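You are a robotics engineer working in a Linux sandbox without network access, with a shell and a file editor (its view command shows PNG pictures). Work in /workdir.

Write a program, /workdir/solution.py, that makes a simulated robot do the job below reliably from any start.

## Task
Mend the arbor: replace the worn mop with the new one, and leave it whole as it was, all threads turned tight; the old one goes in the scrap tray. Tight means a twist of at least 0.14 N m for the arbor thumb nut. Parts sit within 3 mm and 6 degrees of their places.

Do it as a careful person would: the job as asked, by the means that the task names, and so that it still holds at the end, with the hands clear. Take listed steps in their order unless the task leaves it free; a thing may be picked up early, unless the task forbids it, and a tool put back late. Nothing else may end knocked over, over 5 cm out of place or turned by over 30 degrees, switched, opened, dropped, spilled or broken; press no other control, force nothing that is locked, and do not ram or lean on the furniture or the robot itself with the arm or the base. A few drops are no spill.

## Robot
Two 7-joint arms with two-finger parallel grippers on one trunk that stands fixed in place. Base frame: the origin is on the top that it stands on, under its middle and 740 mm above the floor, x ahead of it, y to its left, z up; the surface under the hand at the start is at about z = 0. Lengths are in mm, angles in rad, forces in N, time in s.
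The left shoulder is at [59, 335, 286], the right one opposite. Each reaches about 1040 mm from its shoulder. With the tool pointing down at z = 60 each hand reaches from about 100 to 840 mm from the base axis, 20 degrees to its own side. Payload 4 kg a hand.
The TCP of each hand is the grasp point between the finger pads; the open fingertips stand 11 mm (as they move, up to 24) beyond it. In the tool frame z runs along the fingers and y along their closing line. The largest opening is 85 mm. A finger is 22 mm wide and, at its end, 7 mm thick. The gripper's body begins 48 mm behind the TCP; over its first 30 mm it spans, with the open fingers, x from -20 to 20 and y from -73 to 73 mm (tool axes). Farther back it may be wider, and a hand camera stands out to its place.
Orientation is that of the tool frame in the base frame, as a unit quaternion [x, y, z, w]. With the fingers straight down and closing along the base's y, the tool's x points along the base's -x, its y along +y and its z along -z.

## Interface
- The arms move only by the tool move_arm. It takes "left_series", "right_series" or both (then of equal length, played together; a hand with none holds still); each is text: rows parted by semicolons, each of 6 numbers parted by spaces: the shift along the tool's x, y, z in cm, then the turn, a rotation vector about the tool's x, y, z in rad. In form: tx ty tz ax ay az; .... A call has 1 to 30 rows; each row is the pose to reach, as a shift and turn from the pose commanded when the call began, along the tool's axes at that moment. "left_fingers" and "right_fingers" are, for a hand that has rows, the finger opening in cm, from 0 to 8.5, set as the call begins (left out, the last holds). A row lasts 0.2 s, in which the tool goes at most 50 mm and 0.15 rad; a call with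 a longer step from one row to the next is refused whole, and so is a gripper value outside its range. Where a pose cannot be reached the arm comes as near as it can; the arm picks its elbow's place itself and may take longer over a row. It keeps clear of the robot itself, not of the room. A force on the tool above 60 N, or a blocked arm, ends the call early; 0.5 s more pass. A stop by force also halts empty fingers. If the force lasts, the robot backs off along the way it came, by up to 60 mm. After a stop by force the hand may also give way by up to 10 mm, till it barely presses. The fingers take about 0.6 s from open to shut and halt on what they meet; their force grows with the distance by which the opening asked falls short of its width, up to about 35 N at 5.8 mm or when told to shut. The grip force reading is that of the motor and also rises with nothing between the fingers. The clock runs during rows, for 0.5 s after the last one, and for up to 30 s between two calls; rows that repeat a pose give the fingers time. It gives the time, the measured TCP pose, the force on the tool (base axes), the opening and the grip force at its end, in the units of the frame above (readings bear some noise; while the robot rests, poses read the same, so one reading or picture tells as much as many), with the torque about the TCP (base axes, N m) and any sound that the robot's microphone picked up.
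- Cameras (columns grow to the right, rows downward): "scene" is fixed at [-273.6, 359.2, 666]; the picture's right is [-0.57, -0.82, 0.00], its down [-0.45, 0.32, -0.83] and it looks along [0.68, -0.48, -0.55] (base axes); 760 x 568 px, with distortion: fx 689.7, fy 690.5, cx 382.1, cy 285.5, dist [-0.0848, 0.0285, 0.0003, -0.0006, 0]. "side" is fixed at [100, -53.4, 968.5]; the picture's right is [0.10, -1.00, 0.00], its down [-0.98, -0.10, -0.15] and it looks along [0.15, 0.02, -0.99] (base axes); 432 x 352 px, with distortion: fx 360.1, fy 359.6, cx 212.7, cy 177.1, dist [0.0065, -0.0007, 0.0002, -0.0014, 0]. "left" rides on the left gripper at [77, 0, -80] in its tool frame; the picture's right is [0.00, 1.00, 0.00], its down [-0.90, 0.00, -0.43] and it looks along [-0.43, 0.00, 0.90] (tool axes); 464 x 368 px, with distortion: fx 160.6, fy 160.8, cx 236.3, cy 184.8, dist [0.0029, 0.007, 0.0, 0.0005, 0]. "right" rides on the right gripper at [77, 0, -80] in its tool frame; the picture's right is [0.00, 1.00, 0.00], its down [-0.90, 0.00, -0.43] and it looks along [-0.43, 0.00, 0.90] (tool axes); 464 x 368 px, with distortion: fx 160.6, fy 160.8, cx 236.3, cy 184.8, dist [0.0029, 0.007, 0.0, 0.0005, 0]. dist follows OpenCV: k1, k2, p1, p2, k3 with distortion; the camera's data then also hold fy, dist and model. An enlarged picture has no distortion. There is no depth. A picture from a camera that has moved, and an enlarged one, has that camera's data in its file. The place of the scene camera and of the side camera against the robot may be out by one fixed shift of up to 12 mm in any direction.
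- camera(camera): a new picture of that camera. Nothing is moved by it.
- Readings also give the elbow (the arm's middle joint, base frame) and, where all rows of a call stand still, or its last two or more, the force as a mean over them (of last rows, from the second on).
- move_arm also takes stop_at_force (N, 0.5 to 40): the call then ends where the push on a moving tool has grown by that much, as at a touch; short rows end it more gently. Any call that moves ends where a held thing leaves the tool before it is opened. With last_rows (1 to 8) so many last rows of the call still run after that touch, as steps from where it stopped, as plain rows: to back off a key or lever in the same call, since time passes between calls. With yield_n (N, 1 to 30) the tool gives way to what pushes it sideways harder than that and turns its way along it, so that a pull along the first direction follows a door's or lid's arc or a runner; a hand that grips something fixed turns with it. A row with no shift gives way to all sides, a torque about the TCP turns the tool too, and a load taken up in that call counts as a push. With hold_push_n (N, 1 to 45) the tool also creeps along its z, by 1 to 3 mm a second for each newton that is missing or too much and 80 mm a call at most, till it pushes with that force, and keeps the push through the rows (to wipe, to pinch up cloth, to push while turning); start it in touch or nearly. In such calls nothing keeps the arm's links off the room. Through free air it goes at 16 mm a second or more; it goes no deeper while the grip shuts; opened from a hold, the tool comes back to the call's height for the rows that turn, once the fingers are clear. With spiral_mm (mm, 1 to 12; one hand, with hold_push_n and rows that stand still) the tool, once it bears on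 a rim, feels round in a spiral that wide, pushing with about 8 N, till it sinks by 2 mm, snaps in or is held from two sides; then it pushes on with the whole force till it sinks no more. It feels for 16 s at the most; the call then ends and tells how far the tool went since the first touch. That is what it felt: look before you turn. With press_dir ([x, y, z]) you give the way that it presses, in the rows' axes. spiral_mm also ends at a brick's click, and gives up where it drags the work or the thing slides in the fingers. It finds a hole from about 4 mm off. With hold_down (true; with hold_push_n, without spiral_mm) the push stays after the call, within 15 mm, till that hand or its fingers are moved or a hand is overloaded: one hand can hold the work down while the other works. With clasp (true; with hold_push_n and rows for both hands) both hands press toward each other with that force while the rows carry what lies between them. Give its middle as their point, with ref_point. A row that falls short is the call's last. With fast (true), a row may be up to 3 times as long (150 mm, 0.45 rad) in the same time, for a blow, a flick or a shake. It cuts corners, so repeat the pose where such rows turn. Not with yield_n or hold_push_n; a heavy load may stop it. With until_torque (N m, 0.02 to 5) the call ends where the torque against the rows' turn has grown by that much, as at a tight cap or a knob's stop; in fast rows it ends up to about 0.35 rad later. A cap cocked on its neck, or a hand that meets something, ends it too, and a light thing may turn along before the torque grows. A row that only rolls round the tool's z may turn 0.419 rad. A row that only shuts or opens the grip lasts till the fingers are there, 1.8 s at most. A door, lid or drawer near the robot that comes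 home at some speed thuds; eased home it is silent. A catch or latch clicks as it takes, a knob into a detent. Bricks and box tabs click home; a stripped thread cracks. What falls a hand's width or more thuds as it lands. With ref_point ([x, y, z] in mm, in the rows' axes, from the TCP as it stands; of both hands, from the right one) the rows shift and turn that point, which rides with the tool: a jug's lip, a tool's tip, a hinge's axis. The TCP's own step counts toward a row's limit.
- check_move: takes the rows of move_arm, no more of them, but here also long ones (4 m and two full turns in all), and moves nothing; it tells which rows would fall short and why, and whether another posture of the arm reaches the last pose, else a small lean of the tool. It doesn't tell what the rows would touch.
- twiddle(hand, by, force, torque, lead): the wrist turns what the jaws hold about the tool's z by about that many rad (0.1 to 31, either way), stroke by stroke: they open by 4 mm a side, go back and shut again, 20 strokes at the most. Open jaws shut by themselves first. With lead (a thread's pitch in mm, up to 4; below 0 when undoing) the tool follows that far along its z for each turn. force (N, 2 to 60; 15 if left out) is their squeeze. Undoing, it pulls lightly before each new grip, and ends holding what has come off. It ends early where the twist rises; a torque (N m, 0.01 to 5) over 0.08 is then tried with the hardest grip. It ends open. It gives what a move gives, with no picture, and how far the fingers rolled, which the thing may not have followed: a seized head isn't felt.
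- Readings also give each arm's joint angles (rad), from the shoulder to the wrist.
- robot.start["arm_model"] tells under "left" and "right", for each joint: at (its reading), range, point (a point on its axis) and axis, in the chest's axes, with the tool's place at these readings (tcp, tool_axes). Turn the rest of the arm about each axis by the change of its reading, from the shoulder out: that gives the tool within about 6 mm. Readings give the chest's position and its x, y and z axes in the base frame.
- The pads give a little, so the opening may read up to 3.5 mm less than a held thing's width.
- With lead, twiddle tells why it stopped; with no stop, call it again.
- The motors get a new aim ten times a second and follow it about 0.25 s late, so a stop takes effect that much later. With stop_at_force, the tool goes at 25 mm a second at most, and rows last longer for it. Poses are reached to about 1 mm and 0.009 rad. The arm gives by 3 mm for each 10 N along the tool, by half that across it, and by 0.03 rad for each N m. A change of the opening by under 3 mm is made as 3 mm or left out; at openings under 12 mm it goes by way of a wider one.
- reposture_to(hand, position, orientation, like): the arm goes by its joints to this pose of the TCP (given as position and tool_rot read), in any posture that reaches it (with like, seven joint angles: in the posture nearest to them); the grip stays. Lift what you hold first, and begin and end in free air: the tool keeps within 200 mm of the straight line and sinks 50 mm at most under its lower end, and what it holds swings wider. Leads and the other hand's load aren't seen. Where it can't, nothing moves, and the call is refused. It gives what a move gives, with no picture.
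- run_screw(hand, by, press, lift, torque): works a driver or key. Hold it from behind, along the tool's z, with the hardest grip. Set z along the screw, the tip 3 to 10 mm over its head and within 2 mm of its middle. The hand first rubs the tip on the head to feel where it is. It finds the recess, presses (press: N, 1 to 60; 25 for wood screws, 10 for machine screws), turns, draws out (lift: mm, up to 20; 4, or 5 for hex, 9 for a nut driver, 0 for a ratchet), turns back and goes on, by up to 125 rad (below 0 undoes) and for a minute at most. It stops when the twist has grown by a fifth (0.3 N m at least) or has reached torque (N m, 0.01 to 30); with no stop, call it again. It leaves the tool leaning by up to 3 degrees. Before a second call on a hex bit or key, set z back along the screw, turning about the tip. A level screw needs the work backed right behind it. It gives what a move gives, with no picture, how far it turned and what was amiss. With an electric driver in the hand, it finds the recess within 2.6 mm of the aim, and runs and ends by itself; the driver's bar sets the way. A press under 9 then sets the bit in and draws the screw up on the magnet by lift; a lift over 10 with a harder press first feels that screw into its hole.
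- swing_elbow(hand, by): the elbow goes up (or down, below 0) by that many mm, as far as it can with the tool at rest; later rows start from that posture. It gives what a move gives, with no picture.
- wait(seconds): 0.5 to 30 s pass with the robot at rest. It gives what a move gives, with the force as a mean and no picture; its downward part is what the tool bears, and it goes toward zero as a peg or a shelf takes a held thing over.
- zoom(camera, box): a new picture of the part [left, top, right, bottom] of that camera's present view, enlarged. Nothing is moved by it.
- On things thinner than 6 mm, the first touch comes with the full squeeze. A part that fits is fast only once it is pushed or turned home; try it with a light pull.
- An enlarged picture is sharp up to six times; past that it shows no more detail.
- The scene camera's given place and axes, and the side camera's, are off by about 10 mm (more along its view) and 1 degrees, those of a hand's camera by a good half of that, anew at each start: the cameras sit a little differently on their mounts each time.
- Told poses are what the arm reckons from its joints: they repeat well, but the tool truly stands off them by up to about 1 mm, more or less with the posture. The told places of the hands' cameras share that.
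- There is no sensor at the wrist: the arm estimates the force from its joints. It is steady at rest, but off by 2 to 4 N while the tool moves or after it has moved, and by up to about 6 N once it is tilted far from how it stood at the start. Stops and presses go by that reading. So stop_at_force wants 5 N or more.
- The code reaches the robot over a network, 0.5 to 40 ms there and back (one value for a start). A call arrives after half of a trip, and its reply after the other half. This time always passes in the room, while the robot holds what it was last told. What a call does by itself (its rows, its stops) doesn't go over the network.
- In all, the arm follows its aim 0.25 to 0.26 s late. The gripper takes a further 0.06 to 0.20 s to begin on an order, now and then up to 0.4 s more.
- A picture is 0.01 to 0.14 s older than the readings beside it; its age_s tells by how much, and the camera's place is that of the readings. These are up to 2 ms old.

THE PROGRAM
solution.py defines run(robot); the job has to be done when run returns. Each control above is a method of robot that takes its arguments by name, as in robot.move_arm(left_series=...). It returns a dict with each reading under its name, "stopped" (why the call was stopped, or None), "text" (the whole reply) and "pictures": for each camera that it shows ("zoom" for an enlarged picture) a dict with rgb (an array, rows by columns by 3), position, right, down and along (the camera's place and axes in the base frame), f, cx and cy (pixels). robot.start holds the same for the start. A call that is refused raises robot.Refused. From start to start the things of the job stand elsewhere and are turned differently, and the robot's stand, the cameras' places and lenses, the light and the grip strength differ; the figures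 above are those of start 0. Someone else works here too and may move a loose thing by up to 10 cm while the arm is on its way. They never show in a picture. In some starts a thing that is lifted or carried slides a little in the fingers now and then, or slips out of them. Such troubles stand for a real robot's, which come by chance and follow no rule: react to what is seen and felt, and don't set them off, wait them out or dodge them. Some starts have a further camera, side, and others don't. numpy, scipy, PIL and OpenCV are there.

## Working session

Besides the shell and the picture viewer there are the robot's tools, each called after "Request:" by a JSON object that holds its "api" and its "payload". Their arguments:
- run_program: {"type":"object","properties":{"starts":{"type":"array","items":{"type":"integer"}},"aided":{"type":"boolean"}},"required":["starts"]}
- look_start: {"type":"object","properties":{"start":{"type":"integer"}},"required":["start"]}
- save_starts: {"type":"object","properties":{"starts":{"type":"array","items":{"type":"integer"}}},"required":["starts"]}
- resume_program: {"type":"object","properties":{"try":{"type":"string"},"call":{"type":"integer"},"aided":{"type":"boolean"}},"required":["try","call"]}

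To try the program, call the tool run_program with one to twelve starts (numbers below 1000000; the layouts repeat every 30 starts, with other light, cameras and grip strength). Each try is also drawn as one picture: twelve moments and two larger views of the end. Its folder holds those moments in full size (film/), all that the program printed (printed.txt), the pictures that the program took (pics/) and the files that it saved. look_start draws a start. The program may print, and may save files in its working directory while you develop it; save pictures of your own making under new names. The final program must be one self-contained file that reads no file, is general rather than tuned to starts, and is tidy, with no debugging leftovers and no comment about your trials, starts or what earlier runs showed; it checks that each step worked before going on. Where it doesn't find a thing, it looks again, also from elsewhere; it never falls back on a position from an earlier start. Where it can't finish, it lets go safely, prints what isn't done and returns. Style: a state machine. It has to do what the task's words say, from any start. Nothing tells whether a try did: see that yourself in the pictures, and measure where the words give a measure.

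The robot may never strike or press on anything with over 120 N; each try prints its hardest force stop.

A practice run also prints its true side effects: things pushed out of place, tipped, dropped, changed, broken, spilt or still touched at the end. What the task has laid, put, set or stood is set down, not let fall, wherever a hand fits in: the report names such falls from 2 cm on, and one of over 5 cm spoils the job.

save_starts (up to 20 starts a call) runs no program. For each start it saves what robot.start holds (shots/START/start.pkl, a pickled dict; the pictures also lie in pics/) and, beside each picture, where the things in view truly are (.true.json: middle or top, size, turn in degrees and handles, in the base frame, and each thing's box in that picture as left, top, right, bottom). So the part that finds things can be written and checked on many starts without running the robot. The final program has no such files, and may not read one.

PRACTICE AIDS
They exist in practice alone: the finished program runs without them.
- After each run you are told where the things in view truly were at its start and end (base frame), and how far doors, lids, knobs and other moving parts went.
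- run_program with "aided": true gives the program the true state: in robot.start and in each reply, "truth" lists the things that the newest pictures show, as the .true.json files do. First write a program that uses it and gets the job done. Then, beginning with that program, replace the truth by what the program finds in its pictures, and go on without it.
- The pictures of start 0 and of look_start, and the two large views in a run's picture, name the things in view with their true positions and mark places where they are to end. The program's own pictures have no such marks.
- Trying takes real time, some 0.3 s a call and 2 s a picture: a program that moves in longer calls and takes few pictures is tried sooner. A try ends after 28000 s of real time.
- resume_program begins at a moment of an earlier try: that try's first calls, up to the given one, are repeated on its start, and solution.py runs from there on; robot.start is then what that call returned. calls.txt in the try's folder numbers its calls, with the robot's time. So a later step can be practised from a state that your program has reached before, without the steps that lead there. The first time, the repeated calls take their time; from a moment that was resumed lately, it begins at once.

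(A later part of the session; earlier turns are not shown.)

```bash
cd /workdir && sed -n 1,520p solution.py
```

```text
"""Replace the worn mop of a polishing arbor.

The right arm unscrews the thumb nut, sets nut, collar and flange aside, lays the worn mop in
the scrap tray, builds the stack up again on the new mop and turns the nut tight. Everything
is found with that arm's hand camera, which is first calibrated on the nut.
"""
import math
from collections import Counter, namedtuple
from enum import Enum, auto

import cv2
import numpy as np
from scipy.optimize import least_squares
from scipy.spatial.transform import Rotation


# ---------------------------------------------------------------- the parts (mm)

# seat: height of its underside on the arbor; grip: the TCP's height over its underside;
# opening: of the fingers around it; warm: whether it is brown or yellow round its hole;
# edges: what the camera sees of its top (see `outline`); wall: and more of it from aslant
Part = namedtuple("Part", "name radius height seat grip opening warm edges wall")


def wall(radius, top, bottom):
    return ("sides", radius, (top, bottom)), ("near", radius, bottom)


MOP_EDGES = (("ring", 4.4, 0), ("ring", 9.95, 0), ("ring", 14.7, 0), ("ring", 19.7, 0), ("far", 27.05, 0))
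NUT = Part("thumb nut", 15, 14, 129, 26, 44, True,
           (("ring", 14.9, 0.1), ("near", 14.15, 0), ("ring", 4.35, 0), ("near", 14.9, 8.8)),
           wall(14.9, 0.5, 8.8)[:1])
NUT_UNDERSIDE = (("ring", 4.35, 0.4), ("near", 7.7, 0.6), ("ring", 14.9, 4.3), *wall(14.9, 4.7, 13))
COLLAR = Part("collar", 10, 16, 112, 28, 38, False,
              (("ring", 10, 0.6), ("near", 9.4, 0), ("ring", 4.9, 0), ("far", 4.4, 0.6), ("near", 10, 15.3)),
              wall(10, 0.6, 15.3)[:1])
FLANGE = Part("flange", 16, 8, 104, 26, 48, False,
              (("ring", 15.9, 0.6), ("near", 15.3, 0), ("ring", 4.9, 0), ("far", 4.45, 0.6)), wall(15.9, 0.6, 7.4))
WORN_MOP = Part("worn mop", 28, 14, 90, 22, 72, True, MOP_EDGES, ())
NEW_MOP = Part("new mop", 28, 14, 90, 23, 72, True, MOP_EDGES, ())
FELT_WHEEL = Part("felt wheel", 25, 12, 66, 0, 0, True, (("ring", 25, 0.4), ("near", 10, 0), ("ring", 10, -11.5)), ())

OLD_STACK = (FELT_WHEEL, WORN_MOP, FLANGE, COLLAR, NUT)
NEW_STACK = (FELT_WHEEL, NEW_MOP, FLANGE, COLLAR, NUT)

SPINDLE_TIP = 140.0
SPINDLE_EDGES = (("ring", 2.95, 0), ("sides", 4, (1.5, 10)))
PITCH = 1.25
THREAD_LENGTH = 7.5                                 # from the nut's first catch to its seat
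BASE_HEIGHT = 30.0
PEG_TOP, PEG_EDGES = 19.0, (("ring", 2.7, 0), ("sides", 3, (1, 7)))
TRAY_RIM, TRAY_FLOOR = 28.0, 4.0
LEVELS = (0.0, 10.0, BASE_HEIGHT)                   # the table, the peg board and the arbor's base
TIGHT = 0.14                                        # N m


# ---------------------------------------------------------------- geometry

UP = np.array([0.0, 0.0, 1.0])
CAMERA_PLACE = np.array([77.0, 0.0, -80.0])         # nominal, in the tool frame
CAMERA_AXES = np.array([[0.0, 1.0, 0.0],            # right, down, along
                        [-0.9027, 0.0, -0.4303],
                        [-0.4303, 0.0, 0.9027]])


def unit(v):
    return np.asarray(v, float) / np.linalg.norm(v)


def rotation(vector):
    return Rotation.from_rotvec(vector).as_matrix()


def lean(axis):
    """The angle of an axis against the vertical, in degrees."""
    return math.degrees(math.acos(np.clip(axis[2], -1, 1)))


def tool_axes(yaw, normal=UP):
    """The tool pointing against `normal`; at yaw 0 its camera is on the robot's side."""
    upright = rotation(UP * yaw) @ np.diag([-1.0, 1.0, -1.0])
    hinge = np.cross(UP, normal)
    sine = np.linalg.norm(hinge)
    if sine < 1e-6:
        return upright
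    return rotation(hinge / sine * math.atan2(sine, normal[2])) @ upright


def at(xy, z):
    return np.array([xy[0], xy[1], z], float)


class View:
    """An undistorted hand-camera picture and the tool pose that it was taken from."""

    def __init__(self, picture, tcp, mount):
        told = np.array([picture["right"], picture["down"], picture["along"]])
        self.rgb = picture["rgb"]
        self.focal = picture["f"]
        self.principal = np.array([picture["cx"], picture["cy"]])
        self.tcp = np.array(tcp, float)
        self.tool = Rotation.from_matrix(told.T @ CAMERA_AXES).as_matrix()
        self.set_mount(mount)

    def set_mount(self, mount):
        self.place, self.axes = camera_pose(self.tcp, self.tool, mount)

    def project(self, points):
        local = (np.asarray(points) - self.place) @ self.axes.T
        return self.principal + self.focal * local[..., :2] / np.maximum(local[..., 2:], 1.0)

    def scale(self, point):
        """Pixels per mm at a point."""
        return self.focal / ((point - self.place) @ self.axes[2])

    def shifted(self, point, level, normal=UP):
        """A seen point, moved along its line of sight until its height along `normal` is `level`."""
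        ray = point - self.place
        return self.place + ray * (level - self.place @ normal) / (ray @ normal)

    def top_view(self, corner, shape, z, cell):
        """The picture laid on the level plane z: rows run along x, columns along y."""
        i, j = np.mgrid[:shape[0], :shape[1]]
        plane = np.stack([corner[0] + i * cell, corner[1] + j * cell, np.full(i.shape, z)], -1)
        pixels = self.project(plane).astype(np.float32)
        image = self.rgb.astype(np.float32)
        shrink = cell * self.scale(plane[shape[0] // 2, shape[1] // 2])
        if shrink > 1.3:
            image = cv2.GaussianBlur(image, (0, 0), min(3.0, 0.4 * shrink))
        top = cv2.remap(image, pixels, None, cv2.INTER_LINEAR, borderMode=cv2.BORDER_REPLICATE)
        return top, self.shows(pixels)

    def shows(self, pixels):
        return np.all((pixels >= 1) & (pixels <= np.array(self.rgb.shape[1::-1]) - 2), -1)


def camera_pose(tcp, tool, mount):
    """Place and axes of the hand camera; `mount` is its shift and turn off the nominal."""
    return tcp + tool @ (CAMERA_PLACE + mount[:3]), CAMERA_AXES @ rotation(mount[3:]).T @ tool.T


# ---------------------------------------------------------------- finding round parts by their edges

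Fit = namedtuple("Fit", "top axis score")
GOOD_FIT = 0.5                                      # for a loose part
FAIR_FIT = 0.42                                     # for one that is expected on the spindle or in the fingers
SEEN_HIGH = 0.8                                     # blurred edges make a part look this much nearer


def outline(edges, top, axis, eye):
    """Points and tangents of the edges of a round part, as seen from `eye`.

    An edge is (kind, radius, depth under the top face): a whole "ring", the "near" or
    "far" half of one, or the two "sides" of the wall between two depths.
    """
    towards = eye - top
    front = unit(towards - axis * (towards @ axis) + 1e-6)
    side = np.cross(axis, front)
    points, tangents = [], []
    for kind, radius, depth in edges:
        if kind == "sides":
            depths = np.arange(depth[0], depth[1], 0.7)[:, None]
            for sign in (-1, 1):
                points.append(top + sign * radius * side - depths * axis)
                tangents.append(np.tile(axis, (len(depths), 1)))
            continue
        start, span = {"ring": (0, 360), "near": (-75, 150), "far": (100, 160)}[kind]
        count = int(np.clip(radius * 8, 48, 120) * span / 360)
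        angle = np.radians(start + span * (np.arange(count) + 0.5) / count)[:, None]
        points.append(top - depth * axis + radius * (np.cos(angle) * front + np.sin(angle) * side))
        tangents.append(np.cos(angle) * side - np.sin(angle) * front)
    return np.vstack(points), np.vstack(tangents)


def edge_field(image, blur):
    """Edge strength (0 to 1) times the doubled edge direction, as a complex number a pixel."""
    tone = cv2.GaussianBlur(np.log(image.astype(np.float32) + 12), (0, 0), blur)
    across = cv2.Sobel(tone, cv2.CV_32F, 1, 0) / 8
    down = cv2.Sobel(tone, cv2.CV_32F, 0, 1) / 8
    field = np.sum((across + 1j * down) ** 2, -1)
    size = np.abs(field)
    floor = max(0.04 / blur, 2.5 * math.sqrt(np.percentile(size, 35)))
    return field / (size + 1e-9) * (size / (size + floor ** 2))


def search_level(view, edges, around, reach, count=1, axis=UP):
    """The likeliest places of a part with a given axis whose top lies level with `around`."""
    radius = max(edge[1] for edge in edges)
    cell = max(0.3, 1.0 / view.scale(around), reach / 250)
    points, tangents = outline(edges, around, axis, view.place)

    def on_plane(p):
        rays = p - view.place
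        return (view.place + rays * (around[2] - view.place[2]) / rays[:, 2:] - around)[:, :2] / cell

    spots = on_plane(points)
    along = on_plane(points + 0.1 * tangents) - spots
    normal = (along[:, 0] - 1j * along[:, 1]) / (np.hypot(*along.T) + 1e-9)
    half = int(np.abs(spots).max()) + 2
    kernel = np.zeros((2 * half + 1,) * 2, complex)
    np.add.at(kernel, tuple((np.round(spots).astype(int) + half).T), normal ** 2 / len(spots))

    size = int(reach / cell) + half
    corner = around[:2] - size * cell
    top, seen = view.top_view(corner, (2 * size + 1,) * 2, around[2], cell)
    field = edge_field(top, 1.0) * seen
    score = sum(cv2.filter2D(f.astype(np.float32), -1, k.astype(np.float32))
                for f, k in ((field.real, kernel.real), (field.imag, kernel.imag)))
    score = cv2.GaussianBlur(score, (0, 0), max(0.6, 0.025 * radius / cell))[half:-half, half:-half]
    found = []
    for _ in range(count):
        i, j = np.unravel_index(score.argmax(), score.shape)
        found.append(Fit(at(corner + (np.array([i, j]) + half) * cell, around[2]), axis, float(score[i, j])))
        cv2.circle(score, (int(j), int(i)), int(max(3.0, 0.3 * radius) / cell), -1.0, -1)
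    return found


def refine(view, edges, top, axis, freedom, slack=1.0):
    """Pull the part's outline onto the picture's edges.

    `freedom` holds how far (mm) the top may go along the base's x, y and z, and how far (rad)
    the axis may lean; `slack` is how far (mm) the outline may be off to begin with.
    """
    if not hasattr(view, "field"):
        view.field = edge_field(view.rgb, 1.0)
    top, axis = np.array(top, float), unit(axis)
    stiffness = 1.0 / np.maximum(np.array([*freedom, freedom[3]]), 1e-5) ** 2
    moved = np.zeros(5)
    score = 0.0
    for spread in np.r_[np.geomspace(max(1.0, slack * view.scale(top)), 0.9, 9), 0.9, 0.9]:
        points, tangents = outline(edges, top, axis, view.place)
        pixels = view.project(points)
        keep = view.shows(pixels)
        if keep.sum() < 0.4 * len(points):
            return Fit(top, axis, 0.0)
        points, tangents, pixels = points[keep], tangents[keep], pixels[keep]
        along = view.project(points + 0.05 * tangents) - pixels
        normal = along[:, ::-1] * [1, -1] / (np.hypot(*along.T)[:, None] + 1e-9)

        offsets = np.linspace(-2.5, 2.5, 21) * spread
        probes = (pixels[:, None] + offsets[None, :, None] * normal[:, None]).astype(np.float32)
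        found = (cv2.remap(view.field.real, probes, None, cv2.INTER_LINEAR)
                 + 1j * cv2.remap(view.field.imag, probes, None, cv2.INTER_LINEAR))
        match = np.maximum(0, (found * (normal[:, :1] - 1j * normal[:, 1:]) ** 2).real)
        score = float(match[:, 10].mean())
        pull = match ** 2 * np.exp(-0.5 * (offsets / spread) ** 2)
        weight = pull.max(1)
        error = (pull @ offsets) / (pull.sum(1) + 1e-6)

        hinges = [unit(np.cross(axis, [0.3, 1, 0.1]))]
        hinges.append(np.cross(axis, hinges[0]))
        motions = [np.broadcast_to(e, points.shape) for e in np.eye(3)]
        motions += [np.cross(hinge, points - top) for hinge in hinges]
        slope = np.stack([((view.project(points + 0.01 * m) - pixels) * normal).sum(1) / 0.01
                          for m in motions], 1)
        weighted = slope.T * weight / (10 * spread ** 2)
        step = np.linalg.solve(weighted @ slope + np.diag(stiffness),
                               weighted @ (1.6 * error) - stiffness * moved)
        moved += step
        top = top + step[:3]
        axis = rotation(step[3] * hinges[0] + step[4] * hinges[1]) @ axis
    return Fit(top, axis, score)


def best(fits):
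    return max(fits, key=lambda fit: fit.score)


def fit_upright(view, edges, around):
    """An upright part whose top is close to `around`."""
    guess = search_level(view, edges, around, 14)[0]
    level = refine(view, edges, guess.top, UP, (8, 8, 0, 0))
    return best(refine(view, edges, top, UP, (8, 8, 10, 0), slack)
                for top, slack in ((level.top, 0.4), (guess.top, 1.2)))


def resting_height(part, axis):
    """Of a part's middle over what it rests on."""
    return part.height / 2 * abs(axis[2]) + part.radius * np.linalg.norm(axis[:2])


def fit_aslant(view, part, edges, middle, ground):
    """A part that lies anyhow about `middle`, on the level `ground` if any; the fit is of the face that shows."""
    guesses = []
    for tilt, count in ((0.3, 6), (0.65, 10), (1.1, 14), (1.57, 30)):
        for axis in (rotation(UP * math.tau * i / count) @ rotation([0, tilt, 0]) @ UP for i in range(count)):
            if axis @ unit(view.place - middle) > 0.15:
                centre = middle if ground is None else view.shifted(middle, ground + resting_height(part, axis))
                guesses.append(search_level(view, edges, centre + axis * part.height / 2, 14, axis=axis)[0])
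    guesses.sort(key=lambda fit: -fit.score)
    return best(refine(view, edges, guess.top, guess.axis, (8, 8, 10, 0.3), slack=max(1.2, 0.085 * part.radius))
                for guess in guesses[:6])


def ring_colour(view, fit, radius):
    """Red, green and blue along a ring on a part's face."""
    pixels = view.project(outline([("ring", radius, 0)], fit.top, fit.axis, view.place)[0])
    pixels = np.clip(pixels, 0, np.array(view.rgb.shape[1::-1]) - 1).astype(int)
    return np.median(view.rgb[pixels[:, 1], pixels[:, 0]], 0) + 8


def warmth(colour):
    """High for brass and leather, in shade as in glare; about 0 for steel."""
    return (colour[0] - colour[2]) / math.sqrt(colour[0])


def has_colours_of(part, view, fit):
    """Outlines can mislead: the two mops are alike in shape, and a mop's middle is like the nut."""
    hub, rim = (ring_colour(view, fit, radius) for radius in (6.5, 0.85 * part.radius))
    pale_cloth = rim[1] > 1.3 * hub[1]
    leather_on_cloth = hub[1] - hub[2] < 0.6 * (hub[0] - hub[2]) and warmth(rim) < 5
    wrong = {WORN_MOP: pale_cloth, NEW_MOP: not pale_cloth, NUT: leather_on_cloth}.get(part, False)
    return (warmth(hub) > 4) == part.warm and not wrong


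def fit_part(view, part, middle, least, anyhow, ground):
    """A part close to `middle`, or None. Unless it may lie `anyhow`, it is taken to be upright."""
    faces = [(part.edges, part.wall, False)] + [(NUT_UNDERSIDE, (), True)] * (anyhow and part is NUT)
    found = []
    for edges, more, underside in faces:
        found.append((fit_upright(view, edges, middle + UP * part.height / 2), underside))
        if anyhow:
            aslant = fit_aslant(view, part, edges + more, middle, ground)
            if lean(aslant.axis) > 6 and aslant.axis @ unit(view.place - middle) > 0.2:
                found.append((aslant._replace(score=aslant.score - 0.04), underside))
    fit, underside = max(found, key=lambda entry: entry[0].score)
    if fit.score < least or not has_colours_of(part, view, fit):
        return None
    return turned_over(part, fit) if underside else fit


def turned_over(part, fit):
    return Fit(fit.top - part.height * fit.axis, -fit.axis, fit.score)


def middle_of(part, fit):
    return fit.top - fit.axis * part.height / 2


def solve_mount(sightings, height):
    """The camera's mount and the place of one fixed point, from views of that point.

    A sighting is (view, the point in that camera's axes). Returns the mount, the point and
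    the miss of each sighting in mm.
    """
    def misses(x):
        out = []
        for view, seen in sightings:
            place, axes = camera_pose(view.tcp, view.tool, x[:6])
            miss = axes @ (at(x[6:], height) - place) - seen
            ray = unit(seen)
            out.append(miss - 0.9 * ray * (miss @ ray))
        return np.array(out)

    def residuals(x):
        return np.r_[misses(x).ravel() / 0.25, x[:3] / 12, x[3:6] / 0.02]

    view, seen = sightings[0]
    first = np.r_[np.zeros(6), (view.place + view.axes.T @ seen)[:2]]
    x = least_squares(residuals, first, loss="soft_l1", x_scale=[1, 1, 1, 0.01, 0.01, 0.01, 1, 1]).x
    return x[:6], at(x[6:], height), np.linalg.norm(misses(x), axis=1)


# ---------------------------------------------------------------- the arm and its camera

SHOULDER = np.array([59.0, -335.0])                 # the right one; the right arm does the work
OVERVIEW = np.array([300.0, 30.0, 300.0])
ROLL_STEP = 0.2
TABLE_TINT = np.array([0.81, 1.0, 0.86])            # its red, green and blue in neutral light


def series(rows):
    return ";".join(" ".join(f"{value:.5f}" for value in row) for row in rows)


def turn_between(axes, other):
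    """The turn from one set of tool axes to another, as a rotation vector about the first."""
    return Rotation.from_matrix(axes.T @ other).as_rotvec()


def bearing(point, shoulder=SHOULDER):
    return math.atan2(point[1] - shoulder[1], point[0] - shoulder[0])


def yaw_range(point):
    """The yaws that the wrist can take over a point."""
    return bearing(point) - math.radians(350), bearing(point) - math.radians(25)


class Dropped(Exception):
    """What the fingers carried is no longer between them."""


class Arm:
    """The right arm. Rows count from the commanded pose, so that pose is tracked as `aim`."""

    def __init__(self, robot):
        self.robot = robot
        self.lens = robot.start["pictures"]["right"]
        self.mount = np.zeros(6)
        self.gains = np.ones(3)                     # for red, green and blue
        self.yaw = 0.0
        self.load = None                            # the width of what is being carried
        self.read(robot.start)
        self.adopt_measured()

    def read(self, reply):
        self.position = np.array(reply["right_position"], float)
        self.axes = Rotation.from_quat(reply["right_tool_rot"]).as_matrix()
        self.force = np.array(reply["right_wrist_force"], float)
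        self.twist = reply["right_moment"][2]
        self.gap = reply["right_finger_gap"]
        self.stopped = reply["stopped"]

    def set_aim(self, position, yaw, normal):
        self.aim, self.yaw, self.normal = np.array(position, float), yaw, unit(normal)
        self.aim_axes = tool_axes(self.yaw, self.normal)

    def adopt_measured(self):
        normal = -self.axes[:, 2]
        self.set_aim(self.position, self.yaw - turn_between(tool_axes(self.yaw, normal), self.axes)[2], normal)

    def call(self, rows, opening=None, **options):
        if opening is not None:
            options["right_fingers"] = round(opening / 10, 2)
            self.load = None
        self.read(self.robot.move_arm(right_series=series(rows), **options))
        if self.load and (self.gap < self.load - 6 or "left the tool" in (self.stopped or "")):
            self.load = None
            self.adopt_measured()
            raise Dropped

    def move(self, position, yaw=None, normal=None, step=45.0, rest=0, **options):
        """Go to a pose along a straight line. False if the tool did not get there.

        With `rest` it then stands still for so many rows, and has to be in free air.
        """
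        start = np.r_[self.aim, self.yaw, self.normal]
        way = np.r_[position, self.yaw if yaw is None else yaw,
                    self.normal if normal is None else normal] - start
        passed = [tool_axes(pose[3], unit(pose[4:])) for pose in np.linspace(start, start + way, 17)]
        turn = 16 * max(np.linalg.norm(turn_between(*pair)) for pair in zip(passed, passed[1:]))
        count = max(1, math.ceil(np.linalg.norm(way[:3]) / step), math.ceil(turn / 0.135))
        poses = [start + way * min(1.0, (i + 1) / count) for i in range(count + rest)]
        for batch in np.array_split(poses, math.ceil(len(poses) / (21 if turn > 2.8 else 30))):
            self.call([np.r_[self.aim_axes.T @ (pose[:3] - self.aim) / 10,
                             turn_between(self.aim_axes, tool_axes(pose[3], unit(pose[4:])))]
                       for pose in batch], **options)
            end = batch[-1]
            if self.stopped:
                end = start + way * ((self.position - start[:3]) @ way[:3]) / max(way[:3] @ way[:3], 1e-6)
            self.set_aim(end[:3], end[3], end[4:])
            if self.stopped:
                if "row's line" not in self.stopped:
                    self.adopt_measured()
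                return False
        return self.follow_measured() if rest else True

    def follow_measured(self):
        """Keep the tracked aim from drifting, without taking over the scatter of one landing."""
        miss, twist = self.position - self.aim, turn_between(self.aim_axes, self.axes)
        if np.linalg.norm(miss) > 3 or np.linalg.norm(twist) > 0.03:
            self.adopt_measured()
            return False
        self.aim = self.aim + 0.3 * miss
        self.aim_axes = self.aim_axes @ rotation(0.25 * twist)
        return True

    def roll(self, angle, step=ROLL_STEP, rest=0, **options):
        """Turn about the tool's z, counter-clockwise from above, by less than a full turn."""
        count = max(1, math.ceil(abs(angle) / step))
        turns = angle * np.minimum(1, np.arange(1, count + rest + 1) / count)
        done = 0.0
        for batch in np.array_split(turns, math.ceil(len(turns) / 30)):
            self.call([[0, 0, 0, 0, 0, done - turn] for turn in batch], **options)
            turned = batch[-1] - done
            if self.stopped:
                halfway = self.aim_axes @ rotation([0, 0, -turned / 2])
                turned = turned / 2 - turn_between(halfway, self.axes)[2]
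            self.yaw += turned
            self.aim_axes = self.aim_axes @ rotation([0, 0, -turned])
            done += turned
            if self.stopped:
                return False
        return True

    def grip(self, opening):
        self.call([np.zeros(6)], opening=opening)

    def feel_in(self):
        """Feel round for the pin that the held part bears on, and push the part down over it."""
        self.call([np.zeros(6)] * 2, hold_push_n=8, spiral_mm=4)
        self.adopt_measured()

    def unfold(self):
        """Go to the overview pose in the plain posture, from which the whole table is in reach."""
        self.move(at(self.aim, max(self.aim[2], 230)))
        self.move(OVERVIEW + [0, -60, 20], normal=UP, rest=1)
        heading = bearing(OVERVIEW)
        try:
            self.read(self.robot.reposture_to(
                hand="right", position=OVERVIEW.tolist(), orientation=[0.0, 1.0, 0.0, 0.0],
                like=[heading, 0.35, 0.0, 1.45, 0.0, 1.35, math.pi - heading]))
            self.set_aim(OVERVIEW, 0.0, UP)
        except self.robot.Refused:
            pass
        self.move(OVERVIEW, 0.0, UP, rest=1)

    def zoom(self, box):
        picture = self.robot.zoom(camera="right", box=[int(round(side)) for side in box])["pictures"]["zoom"]
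        return View(dict(picture, rgb=picture["rgb"] * self.gains), self.position, self.mount)

    def balance_white(self):
        """Take the cast of light and camera out of later pictures, going by the bare table."""
        table = np.median(self.zoom(TableMap.TILES[0]).rgb, (0, 1)) + 1
        gains = TABLE_TINT * table[1] / table
        if np.abs(np.log(gains)).max() < 0.4:
            self.gains = gains

    def look(self, points, radius):
```

```bash
cd /workdir && sed -n 520,960p solution.py
```

```text
    def look(self, points, radius):
        """An enlarged picture of all that lies within `radius` of the points."""
        place, axes = camera_pose(self.position, self.axes, self.mount)
        local = (np.atleast_2d(points) - place) @ axes.T
        depth = np.maximum(local[:, 2:], 20.0)
        pixels = [self.lens["cx"], self.lens["cy"]] + self.lens["f"] * local[:, :2] / depth
        margin = self.lens["f"] * radius * np.linalg.norm(local, axis=1, keepdims=True) / depth ** 2
        low, high = (pixels - margin).min(0), (pixels + margin).max(0)
        frame = np.array(self.lens["rgb"].shape[1::-1])
        half = frame / 2 * np.clip(np.max((high - low) / frame), 1 / 6, 1)
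        middle = np.clip((low + high) / 2, half, frame - half)
        return self.zoom([*(middle - half), *(middle + half)])


def park_left_hand(robot):
    """Draw the idle hand back from the work and out to its own side, elbow and all."""
    shoulder = SHOULDER * [1, -1]
    start = np.array(robot.start["left_position"])
    axes = Rotation.from_quat(robot.start["left_tool_rot"]).as_matrix()
    corners = [start, [345, start[1], 290], [320, 580, 290], [200, 640, 290]]
    places = np.vstack([np.linspace(a, b, count + 1)[1:] for a, b, count in zip(corners, corners[1:], (6, 17, 6))])
    reply = robot.move_arm(left_series=series(
        np.r_[axes.T @ (place - start) / 10, axes.T @ UP * (bearing(place, shoulder) - bearing(start, shoulder))]
        for place in places))
    try:
        robot.reposture_to(hand="left", position=reply["left_position"], orientation=reply["left_tool_rot"],
                           like=[-bearing(places[-1], shoulder), 0.25, 0.0, 1.7, 0.0, 1.2,
                                 math.pi + bearing(start, shoulder)])
    except robot.Refused:
        pass


# ---------------------------------------------------------------- the table from above

class TableMap:
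    """The table in cells, sorted by colour. Rows run along x, columns along y."""

    CORNER, SHAPE, CELL, LEVEL = np.array([60.0, -540.0]), (290, 580), 2.0, 10.0
    TILES = ([0, 0, 260, 210], [204, 0, 464, 210])  # of the hand camera, clear of the fingers

    def __init__(self, views):
        self.eye = views[0].place
        self.seen = np.zeros(self.SHAPE, bool)
        tone = np.zeros(self.SHAPE + (3,))
        for view in views:
            top, seen = view.top_view(self.CORNER, self.SHAPE, self.LEVEL, self.CELL)
            top, overlap = np.log(top + 3), seen & self.seen
            if overlap.any():
                top += np.median((tone - top)[overlap], 0)
            tone[seen & ~self.seen] = top[seen & ~self.seen]
            self.seen |= seen
        red, green, blue = np.moveaxis(tone, -1, 0)
        colour = np.stack([red - green, blue - green, green], -1)
        self.colour = colour - np.median(colour[self.seen], 0)
        redder, bluer, lighter = np.moveaxis(self.colour, -1, 0)
        greener = np.exp(lighter) * (1 - np.exp(blue - green))      # glare leaves this as it is
        greener -= np.median(greener[self.seen])

        self.green = self.seen & (red < green - 0.04) & (greener > 0.17)
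        self.red = self.seen & (red > green + 0.45) & (red > blue + 0.45)
        self.bare = (self.seen & ~self.green
                     & (np.abs(redder) < 0.16) & (np.abs(bluer) < 0.17) & (np.abs(lighter) < 0.65))
        self.coloured_like = {
            NEW_MOP: (np.abs(red - green - 0.03) < 0.11) & (red < blue + 0.33) & (lighter > 0.25),
            WORN_MOP: (redder > 0.22) & (bluer > -0.35) & (lighter < 0.25) & ~self.red,
            FLANGE: (redder > 0.11) & (redder < 0.4) & (bluer > -0.05) & (lighter > -0.6),
            COLLAR: (lighter < -0.6) & ~self.red,
            NUT: (redder > 0.25) & (bluer < -0.36) & ~self.red}

    def point(self, cell, z):
        """The place at height z that shows in a cell."""
        ray = at(self.CORNER + np.asarray(cell) * self.CELL, self.LEVEL) - self.eye
        return self.eye + ray * (z - self.eye[2]) / ray[2]

    def behind(self, point):
        """The place on the table that a raised point hides."""
        return self.eye + (point - self.eye) * (self.LEVEL - self.eye[2]) / (point[2] - self.eye[2])

    def share(self, mask, outer, inner=0.0):
        """How much of a disc or ring about each cell lies in the mask."""
        reach = int(outer / self.CELL)
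        radius = np.hypot(*np.mgrid[-reach:reach + 1, -reach:reach + 1]) * self.CELL
        disc = ((radius <= outer) & (radius >= inner)).astype(np.float32)
        return cv2.filter2D(mask.astype(np.float32), -1, disc / disc.sum())

    def peaks(self, score, least, z, apart, count=3):
        found = []
        while len(found) < count and score.max() > least:
            cell = np.unravel_index(score.argmax(), score.shape)
            found.append(self.point(cell, z))
            cv2.circle(score, (int(cell[1]), int(cell[0])), int(apart / self.CELL), 0.0, -1)
        return found

    def arbors(self):
        """Green plates with something standing in the middle, the likeliest first."""
        score = (self.share(self.green, 62, 30) + 0.3 * self.share(~self.green & ~self.bare, 25)
                 - self.share(self.green, 100, 75) - self.share(self.coloured_like[NEW_MOP] & self.seen, 100, 75))
        return self.peaks(score, 0.45, BASE_HEIGHT, 90)

    def base_posts(self, base):
        """The x and y, from its middle, of a grid of posts that fills the arbor's square base."""
        offsets = (self.CORNER + np.argwhere(self.green) * self.CELL - self.behind(base)[:2]) @ [1, 1j]
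        corners = offsets[(np.abs(offsets) > 62) & (np.abs(offsets) < 85)]
        turn = np.angle(-np.sum(corners ** 4)) / 4
        return np.mgrid[-47:47:7j, -47:47:7j].reshape(2, -1).T @ rotation(turn * UP)[:2, :2].T

    def blots(self, part):
        """Patches of a loose part's colour and size, the likeliest first."""
        mask, size = self.coloured_like[part] & self.seen, part.radius
        score = (self.share(mask, 0.9 * size, 0.45 * size) - self.share(mask | ~self.seen, size + 16, size + 7)
                 - self.share(self.coloured_like[NEW_MOP] & self.seen, size + 45, size + 25))
        return self.peaks(score, 0.15, part.height + 4, size + 15, count=4)

    def tray_corners(self):
        """The corners of the red tray's rim, if all of it shows."""
        solid = (self.share(self.red, 6) > 0.5).astype(np.uint8)
        count, labels, stats, _ = cv2.connectedComponentsWithStats(solid)
        if count < 2:
            return []
        cells = np.argwhere(labels == 1 + stats[1:, cv2.CC_STAT_AREA].argmax())
        middle, size, turn = cv2.minAreaRect(cells.astype(np.float32))
        if min(size) * self.CELL < 110:
            return []
        rim = (middle, (0.95 * size[0], 0.95 * size[1]), turn)      # its walls make it look larger
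        return [self.point(corner, 0.75 * TRAY_RIM) for corner in cv2.boxPoints(rim)]

    def tray(self):
        corners = self.tray_corners()
        return np.mean(corners, 0) if corners else None

    def tray_posts(self):
        """The x and y of posts all round the tray's rim."""
        corners = self.tray_corners()
        return [post[:2] for a, b in zip(corners, corners[1:] + corners[:1]) for post in np.linspace(a, b, 12)]

    def leaflet_foot(self):
        """Points along the foot of the white leaflet that stands at the back."""
        white = (self.share(self.coloured_like[NEW_MOP] & self.seen, 8) > 0.4).astype(np.uint8)
        count, labels, stats, _ = cv2.connectedComponentsWithStats(white)
        wide = [label for label in range(1, count) if stats[label, cv2.CC_STAT_WIDTH] * self.CELL > 90]
        sheet = np.isin(labels, wide)[:, ::10]
        sheet[:int((330 - self.CORNER[0]) / self.CELL)] = False
        return [self.point((rows.argmax(), 10 * i), 0.0) for i, rows in enumerate(sheet.T) if rows.any()]

    def free_spots(self):
        """Places on the bare table, each with its distance from anything else."""
        bare = cv2.medianBlur(self.bare.astype(np.uint8), 3)
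        room = cv2.distanceTransform(bare, cv2.DIST_L2, 5)[::3, ::3] * self.CELL
        cells = np.argwhere(room >= min(25, room.max()))
        return self.CORNER + cells * 3 * self.CELL, room[tuple(cells.T)]


# ---------------------------------------------------------------- how the hand takes and lays a part

HAND = np.array([[0, -62, -63, 24], [0, 0, -63, 24], [0, 62, -63, 24],      # balls that cover its body,
                 [77, -32, -85, 24], [77, 0, -85, 24], [77, 32, -85, 24],   # its camera and the wrist:
                 [0, 0, -125, 42], [0, 0, -210, 50], [0, 0, -300, 55]])     # tool x, y, z and radius
ROBOT_FEET = [(0, 0, 95, 999), (60, 335, 65, 999), (60, -335, 65, 999)]     # x, y, radius, height
BACK_OF_BENCH = (1400, 0, 920, 999)
WRIST_LENGTH = 310.0
WRIST_NEAR, WRIST_FAR = 245.0, 520.0                # from the shoulder, for a hand that is free to lean
REACH_LOW, REACH_HIGH = 705.0, 660.0                # its limits over the table and at travelling height
TRAVEL = 200.0                                      # TCP height at which a held part clears the spindle
UNDERHAND, OVERHAND = 0.58, 1.05                    # how far it can lean over a table, camera down and up

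Pose = namedtuple("Pose", "place yaw normal")


def distance(a, b):
    return np.linalg.norm(np.asarray(a)[..., :2] - np.asarray(b)[..., :2], axis=-1)


def reach_normal(point, arbor):
    """The tool's lean at a point on the table: none, but beside the spindle, or very near or far for the arm."""
    beside, away = distance(point, arbor), distance(point, SHOULDER)
    if 10 < beside < 52:
        sine, side = min(0.5, (58 - beside) / 65), point[:2] - arbor
    else:
        sine = np.clip((np.clip(away, WRIST_NEAR, REACH_LOW) - away) / WRIST_LENGTH, -0.55, 0.45)
        side = point[:2] - SHOULDER
    return at(unit(side) * sine, math.sqrt(1 - sine ** 2))


def aloft(place, normal):
    """The place at travelling height over another, drawn in if the arm would not reach it."""
    too_far = max(0.0, distance(place + WRIST_LENGTH * normal, SHOULDER) - REACH_HIGH)
    return at(place[:2] - too_far * unit(place[:2] - SHOULDER), max(place[2], TRAVEL))


def leaned(yaw, angle):
    """The normal of a tool that leans toward its camera's side."""
    return UP * math.cos(angle) + tool_axes(yaw)[:, 0] * math.sin(angle)


def skew_of(part, axis):
    """By how much a held part leans toward the camera; all but the nut are alike either way up."""
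    skew = math.atan2(axis[0], -axis[2])
    return skew if part is NUT else (skew + 1.3) % math.pi - 1.3


def gripping_pose(part, fit, yaw, arbor):
    """Along its axis where it leans, from above where it stands or lies, aslant where it is upside down."""
    middle, over, tilt = middle_of(part, fit), part.grip - part.height / 2, lean(fit.axis)
    if 0 < tilt < 36:
        return Pose(middle + over * fit.axis, yaw, fit.axis)
    normal = leaned(yaw, UNDERHAND) if tilt > 150 else reach_normal(middle, arbor)
    if 36 <= tilt <= 150:
        return Pose(middle + 19 * normal, yaw, normal)
    return Pose(middle + 13 * normal + (over - 13 + 7.5 * np.linalg.norm(normal[:2])) * UP, yaw, normal)


def laying_pose(part, hold, spot, yaw, arbor):
    """In which a part, held as `hold` tells in the tool frame, touches down as nearly upright as can be."""
    angle = -np.clip(skew_of(part, hold.axis), -UNDERHAND, OVERHAND)
    normal = leaned(yaw, angle) if abs(angle) > 0.07 else reach_normal(spot, arbor)
    axes = tool_axes(yaw, normal)
    return Pose(spot + resting_height(part, axes @ hold.axis) * UP - axes @ middle_of(part, hold), yaw, normal)


def crowding(balls, place, axes, things, margin):
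    """For each thing (x, y, radius, height), by how much balls that ride on the tool come closer than `margin`."""
    things, middles = np.array(things), place + balls[:, :3] @ axes.T
    clear = np.maximum(distance(middles[:, None], things) - things[:, 2], middles[:, 2:] - things[:, 3])
    return np.maximum(0, margin - (clear - balls[:, 3:]).min(0))


def strain(place, axes, things):
    """How ill a pose suits the arm: 0 where the hand clears all things and the wrist is at ease."""
    wrist = place - WRIST_LENGTH * axes[:, 2]
    reach, outward = distance(wrist, SHOULDER), SHOULDER[1] - wrist[1]      # outward lies the room's wall
    return (0.5 * crowding(HAND, place, axes, things, 15).sum() + 0.2 * max(0, WRIST_NEAR - reach, reach - WRIST_FAR)
            + 0.3 * max(0, outward) + 8 * abs(axes[:2, 2] @ unit(place[:2] - SHOULDER)))


def fingers(opening):
    """Balls that cover the fingertips with the way that they close, the knuckles, and the view between them."""
    tips = [(x, side * (opening / 2 + y), 16, 4) for x in (-7, 0, 7) for y in (-4, 4) for side in (-1, 1)]
    knuckles = [(x, side * (opening / 2 + y), -38, 12) for x in (-8, 8) for y in (0, 18) for side in (-1, 1)]
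    return np.array(tips + knuckles + [(30, 0, -35, 8), (42, 0, -56, 8), (54, 0, -77, 8)])


# ---------------------------------------------------------------- the job

OVER_ARBOR = 185.0                                  # TCP height at which the empty fingers clear the nut
OVER_PART = 62.0                                    # over a loose part's middle, to look at it
SURVEY_POSES = (OVERVIEW, np.array([380.0, 190.0, 300.0]), np.array([380.0, -120.0, 300.0]))
CALIBRATION_VIEWS = (((0, 0, 90), 0), ((0, 70, 60), 0), ((60, 0, 60), 0),  # the nut in the tool frame; turn
                     ((0, -70, 60), 0), ((0, 0, 45), 0), ((0, 0, 45), -0.6), ((0, 0, 45), -math.pi))
FIRM = TIGHT + 0.07                                 # leaves room for the noise of the torque reading
SETBACKS = 6                                        # allowed for each state and part


class State(Enum):
    START = auto()
    FIND_ARBOR = auto()
    CALIBRATE = auto()
    PLAN = auto()
    LOCATE = auto()
    SEARCH = auto()
    GRASP = auto()
    UNSCREW = auto()
    LIFT = auto()
    SET_DOWN = auto()
    STAND_UP = auto()
    FIT_ON = auto()
    THREAD_ON = auto()
    SCREW_DOWN = auto()
    TIGHTEN = auto()
    CHECK_SEAT = auto()
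    LOST = auto()
    INSPECT = auto()
    GIVE_UP = auto()
    REPORT = auto()
    DONE = auto()


class Job:
    """What is known of the work, and one method for each state; each returns the next state."""

    def __init__(self, robot):
        self.robot = robot
        self.arm = Arm(robot)
        self.state = State.START
        self.table = None                           # the latest survey
        self.arbor = None                           # x, y of the spindle
        self.base_posts = None
        self.stack = list(OLD_STACK)                # what is on it, from below
        self.lying = {}                             # loose parts, as last seen
        self.part = NUT                             # the one being worked on
        self.hold = None                            # how it sits in the fingers, in the tool frame
        self.taken_square = True                    # false if it was leaning when it was gripped
        self.shunned = []                           # yaws at which it could not be gripped
        self.pegs = []
        self.nut_rise = 0.0                         # of the nut over its seat
        self.calibrated = self.scrapped = self.tight = False
        self.setbacks = Counter()

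    def run(self):
        while self.state is not State.DONE:
            try:
                self.state = getattr(self, self.state.name.lower())()
            except Dropped:
                self.state = State.LOST
            except (self.robot.Refused, ValueError, cv2.error) as error:
                print(f"{self.state.name} cannot go on: {error}")
                self.state = State.REPORT if self.state is State.GIVE_UP else State.GIVE_UP

    @property
    def holding(self):
        return self.arm.load is not None

    def retry(self, state, trouble):
        print(f"{self.part.name}: {trouble}")
        self.setbacks[self.state, self.part] += 1
        return state if self.setbacks[self.state, self.part] <= SETBACKS else State.GIVE_UP

    # ------------------------------------------------------------ moving

    def rise(self, **options):
        if self.arm.aim[2] < TRAVEL - 1:
            self.arm.move(aloft(self.arm.aim, self.arm.normal), **options)

    def travel(self, place, yaw, normal=UP, opening=None):
        """Go up, across and down to a pose in free air. False if something was in the way."""
        arm, above = self.arm, aloft(place, normal)
        if distance(place, arm.aim) > 12 or abs(yaw - arm.yaw) > 0.2:
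            self.rise()
            if not arm.move(above, yaw, normal, rest=1, opening=opening) and not arm.stopped:
                arm.unfold()
                arm.move(above, yaw, normal, rest=1)
        if place[2] < arm.aim[2] - 20 and not arm.move(place, yaw, normal, step=5, opening=opening, stop_at_force=12):
            self.rise()
            return False
        return arm.move(place, yaw, normal, rest=1, opening=opening)

    def arbor_yaw(self):
        return yaw_range(self.arbor)[1]

    def spindle(self):
        """With what is on it; this and the things below are posts, each (x, y, radius, height)."""
        return [(*self.arbor, 4, SPINDLE_TIP)] + [(*self.arbor, part.radius, self.underside(part) + part.height)
                                                  for part in self.stack]

    def things_for_hand(self):
        things = ROBOT_FEET + self.spindle() + [BACK_OF_BENCH, (*self.arbor, 70, BASE_HEIGHT)]
        things += [(x + 45, y, 30, 265) for x, y, _ in self.table.leaflet_foot()]
        tray = self.table.tray()
        return things if tray is None else things + [(*tray[:2], 80, TRAY_RIM)]

    def things_for_fingers(self):
        things = self.pegs + self.spindle() + [(*post, 8, BASE_HEIGHT) for post in self.arbor + self.base_posts]
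        return things + [(*post, 3, TRAY_RIM) for post in self.table.tray_posts()] + self.other_loose_parts()

    def other_loose_parts(self):
        return [(*fit.top[:2], part.radius, fit.top[2]) for part, fit in self.lying.items() if part is not self.part]

    def easiest(self, point, pose_at, axis=UP, liked=0.0):
        """Of the poses over a point, one for each yaw, that which suits a part with the given axis best."""
        part, tall, low = self.part, self.things_for_hand(), self.things_for_fingers()

        def cost(pose):
            axes = tool_axes(pose.yaw, pose.normal)
            skew = skew_of(part, axes.T @ axis)
            return (abs(pose.yaw - liked) + strain(pose.place, axes, tall)
                    + 1.5 * crowding(fingers(part.opening), pose.place, axes, low, 4).max()
                    + 20 * (abs(axis @ axes[:, 1]) + abs(axes[2, 1])) + 15 * max(0, -skew - UNDERHAND)
                    + sum(7 * max(0, 1 - abs(math.sin(pose.yaw - yaw)) / 0.7) for yaw in self.shunned))

        first, last = yaw_range(point)
        return min(map(pose_at, [np.clip(liked, first, last), *np.linspace(first, last, 66)]), key=cost)

    def grip_for(self, fit, liked):
        return self.easiest(fit.top, lambda yaw: gripping_pose(self.part, fit, yaw, self.arbor), fit.axis, liked)

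    def lay_for(self, spot):
        return self.easiest(spot, lambda yaw: laying_pose(self.part, self.hold, spot, yaw, self.arbor))

    def grips_part(self):
        return -4.5 < self.arm.gap - 2 * self.part.radius < 1.0

    # ------------------------------------------------------------ looking

    def map_from(self, place, yaw=0.0):
        self.travel(place, min(yaw, yaw_range(place)[1]), opening=None if self.holding else 85)
        return TableMap([self.arm.zoom(tile) for tile in TableMap.TILES])

    def sight(self, part, middle, least, anyhow=True, ground=None):
        """The part as seen close to `middle`, or None; with the picture."""
        view = self.arm.look(middle, part.radius + 16)
        fit = fit_part(view, part, middle, least, anyhow, ground)
        return fit, view

    def sight_loose(self, middle):
        """The loose part in work, put exactly on its level if it rests on one, or None."""
        part = self.part
        fit, view = self.sight(part, middle, GOOD_FIT, ground=max(0.0, middle[2] - part.radius))
        if fit is None:
            return None
        middle = middle_of(part, fit)
        seen = middle[2] - SEEN_HIGH
        known = min(np.array(LEVELS) + resting_height(part, fit.axis), key=lambda z: abs(z - seen))
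        on_level = abs(known - seen) < (6 if abs(fit.axis[2]) < 0.1 else 2.5)
        fit = fit._replace(top=fit.top - middle + view.shifted(middle, known if on_level else seen))
        if part.radius > 20:
            self.pegs += find_pegs(view, part, fit)
        return fit

    def sight_stack(self):
        """Look whether the uppermost part is on the spindle, and note where the arbor stands."""
        part = self.stack[-1]
        fit, view = self.sight(part, at(self.arbor, self.underside(part) + part.height / 2), FAIR_FIT, anyhow=False)
        if fit is None:
            return False
        rise = fit.top[2] - SEEN_HIGH - part.seat - part.height
        if not -3.5 < rise < 3.5 + THREAD_LENGTH * (part is NUT):
            return False
        if part is NUT:
            self.nut_rise = min(rise, THREAD_LENGTH) if rise > 1 else 0.0
        self.arbor = view.shifted(fit.top, self.underside(part) + part.height)[:2]
        return True

    def underside(self, part):
        return part.seat + (self.nut_rise if part is NUT else 0)

    def sight_held(self):
        """Look how the part sits in the fingers now. False if it doesn't show."""
        arm, part = self.arm, self.part
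        fit, view = self.sight(part, arm.position + arm.axes @ middle_of(part, self.hold), FAIR_FIT)
        if fit is None:
            return False
        along = view.tool[:, 2]
        slid = (fit.top - view.tcp) @ along - self.hold.top[2]
        top = view.shifted(fit.top, fit.top @ along - slid / 2, along) if abs(slid) < 2 else fit.top
        self.hold = Fit(view.tool.T @ (top - view.tcp), view.tool.T @ fit.axis, fit.score)
        return True

    # ------------------------------------------------------------ states: getting ready

    def start(self):
        park_left_hand(self.robot)
        self.arm.unfold()
```

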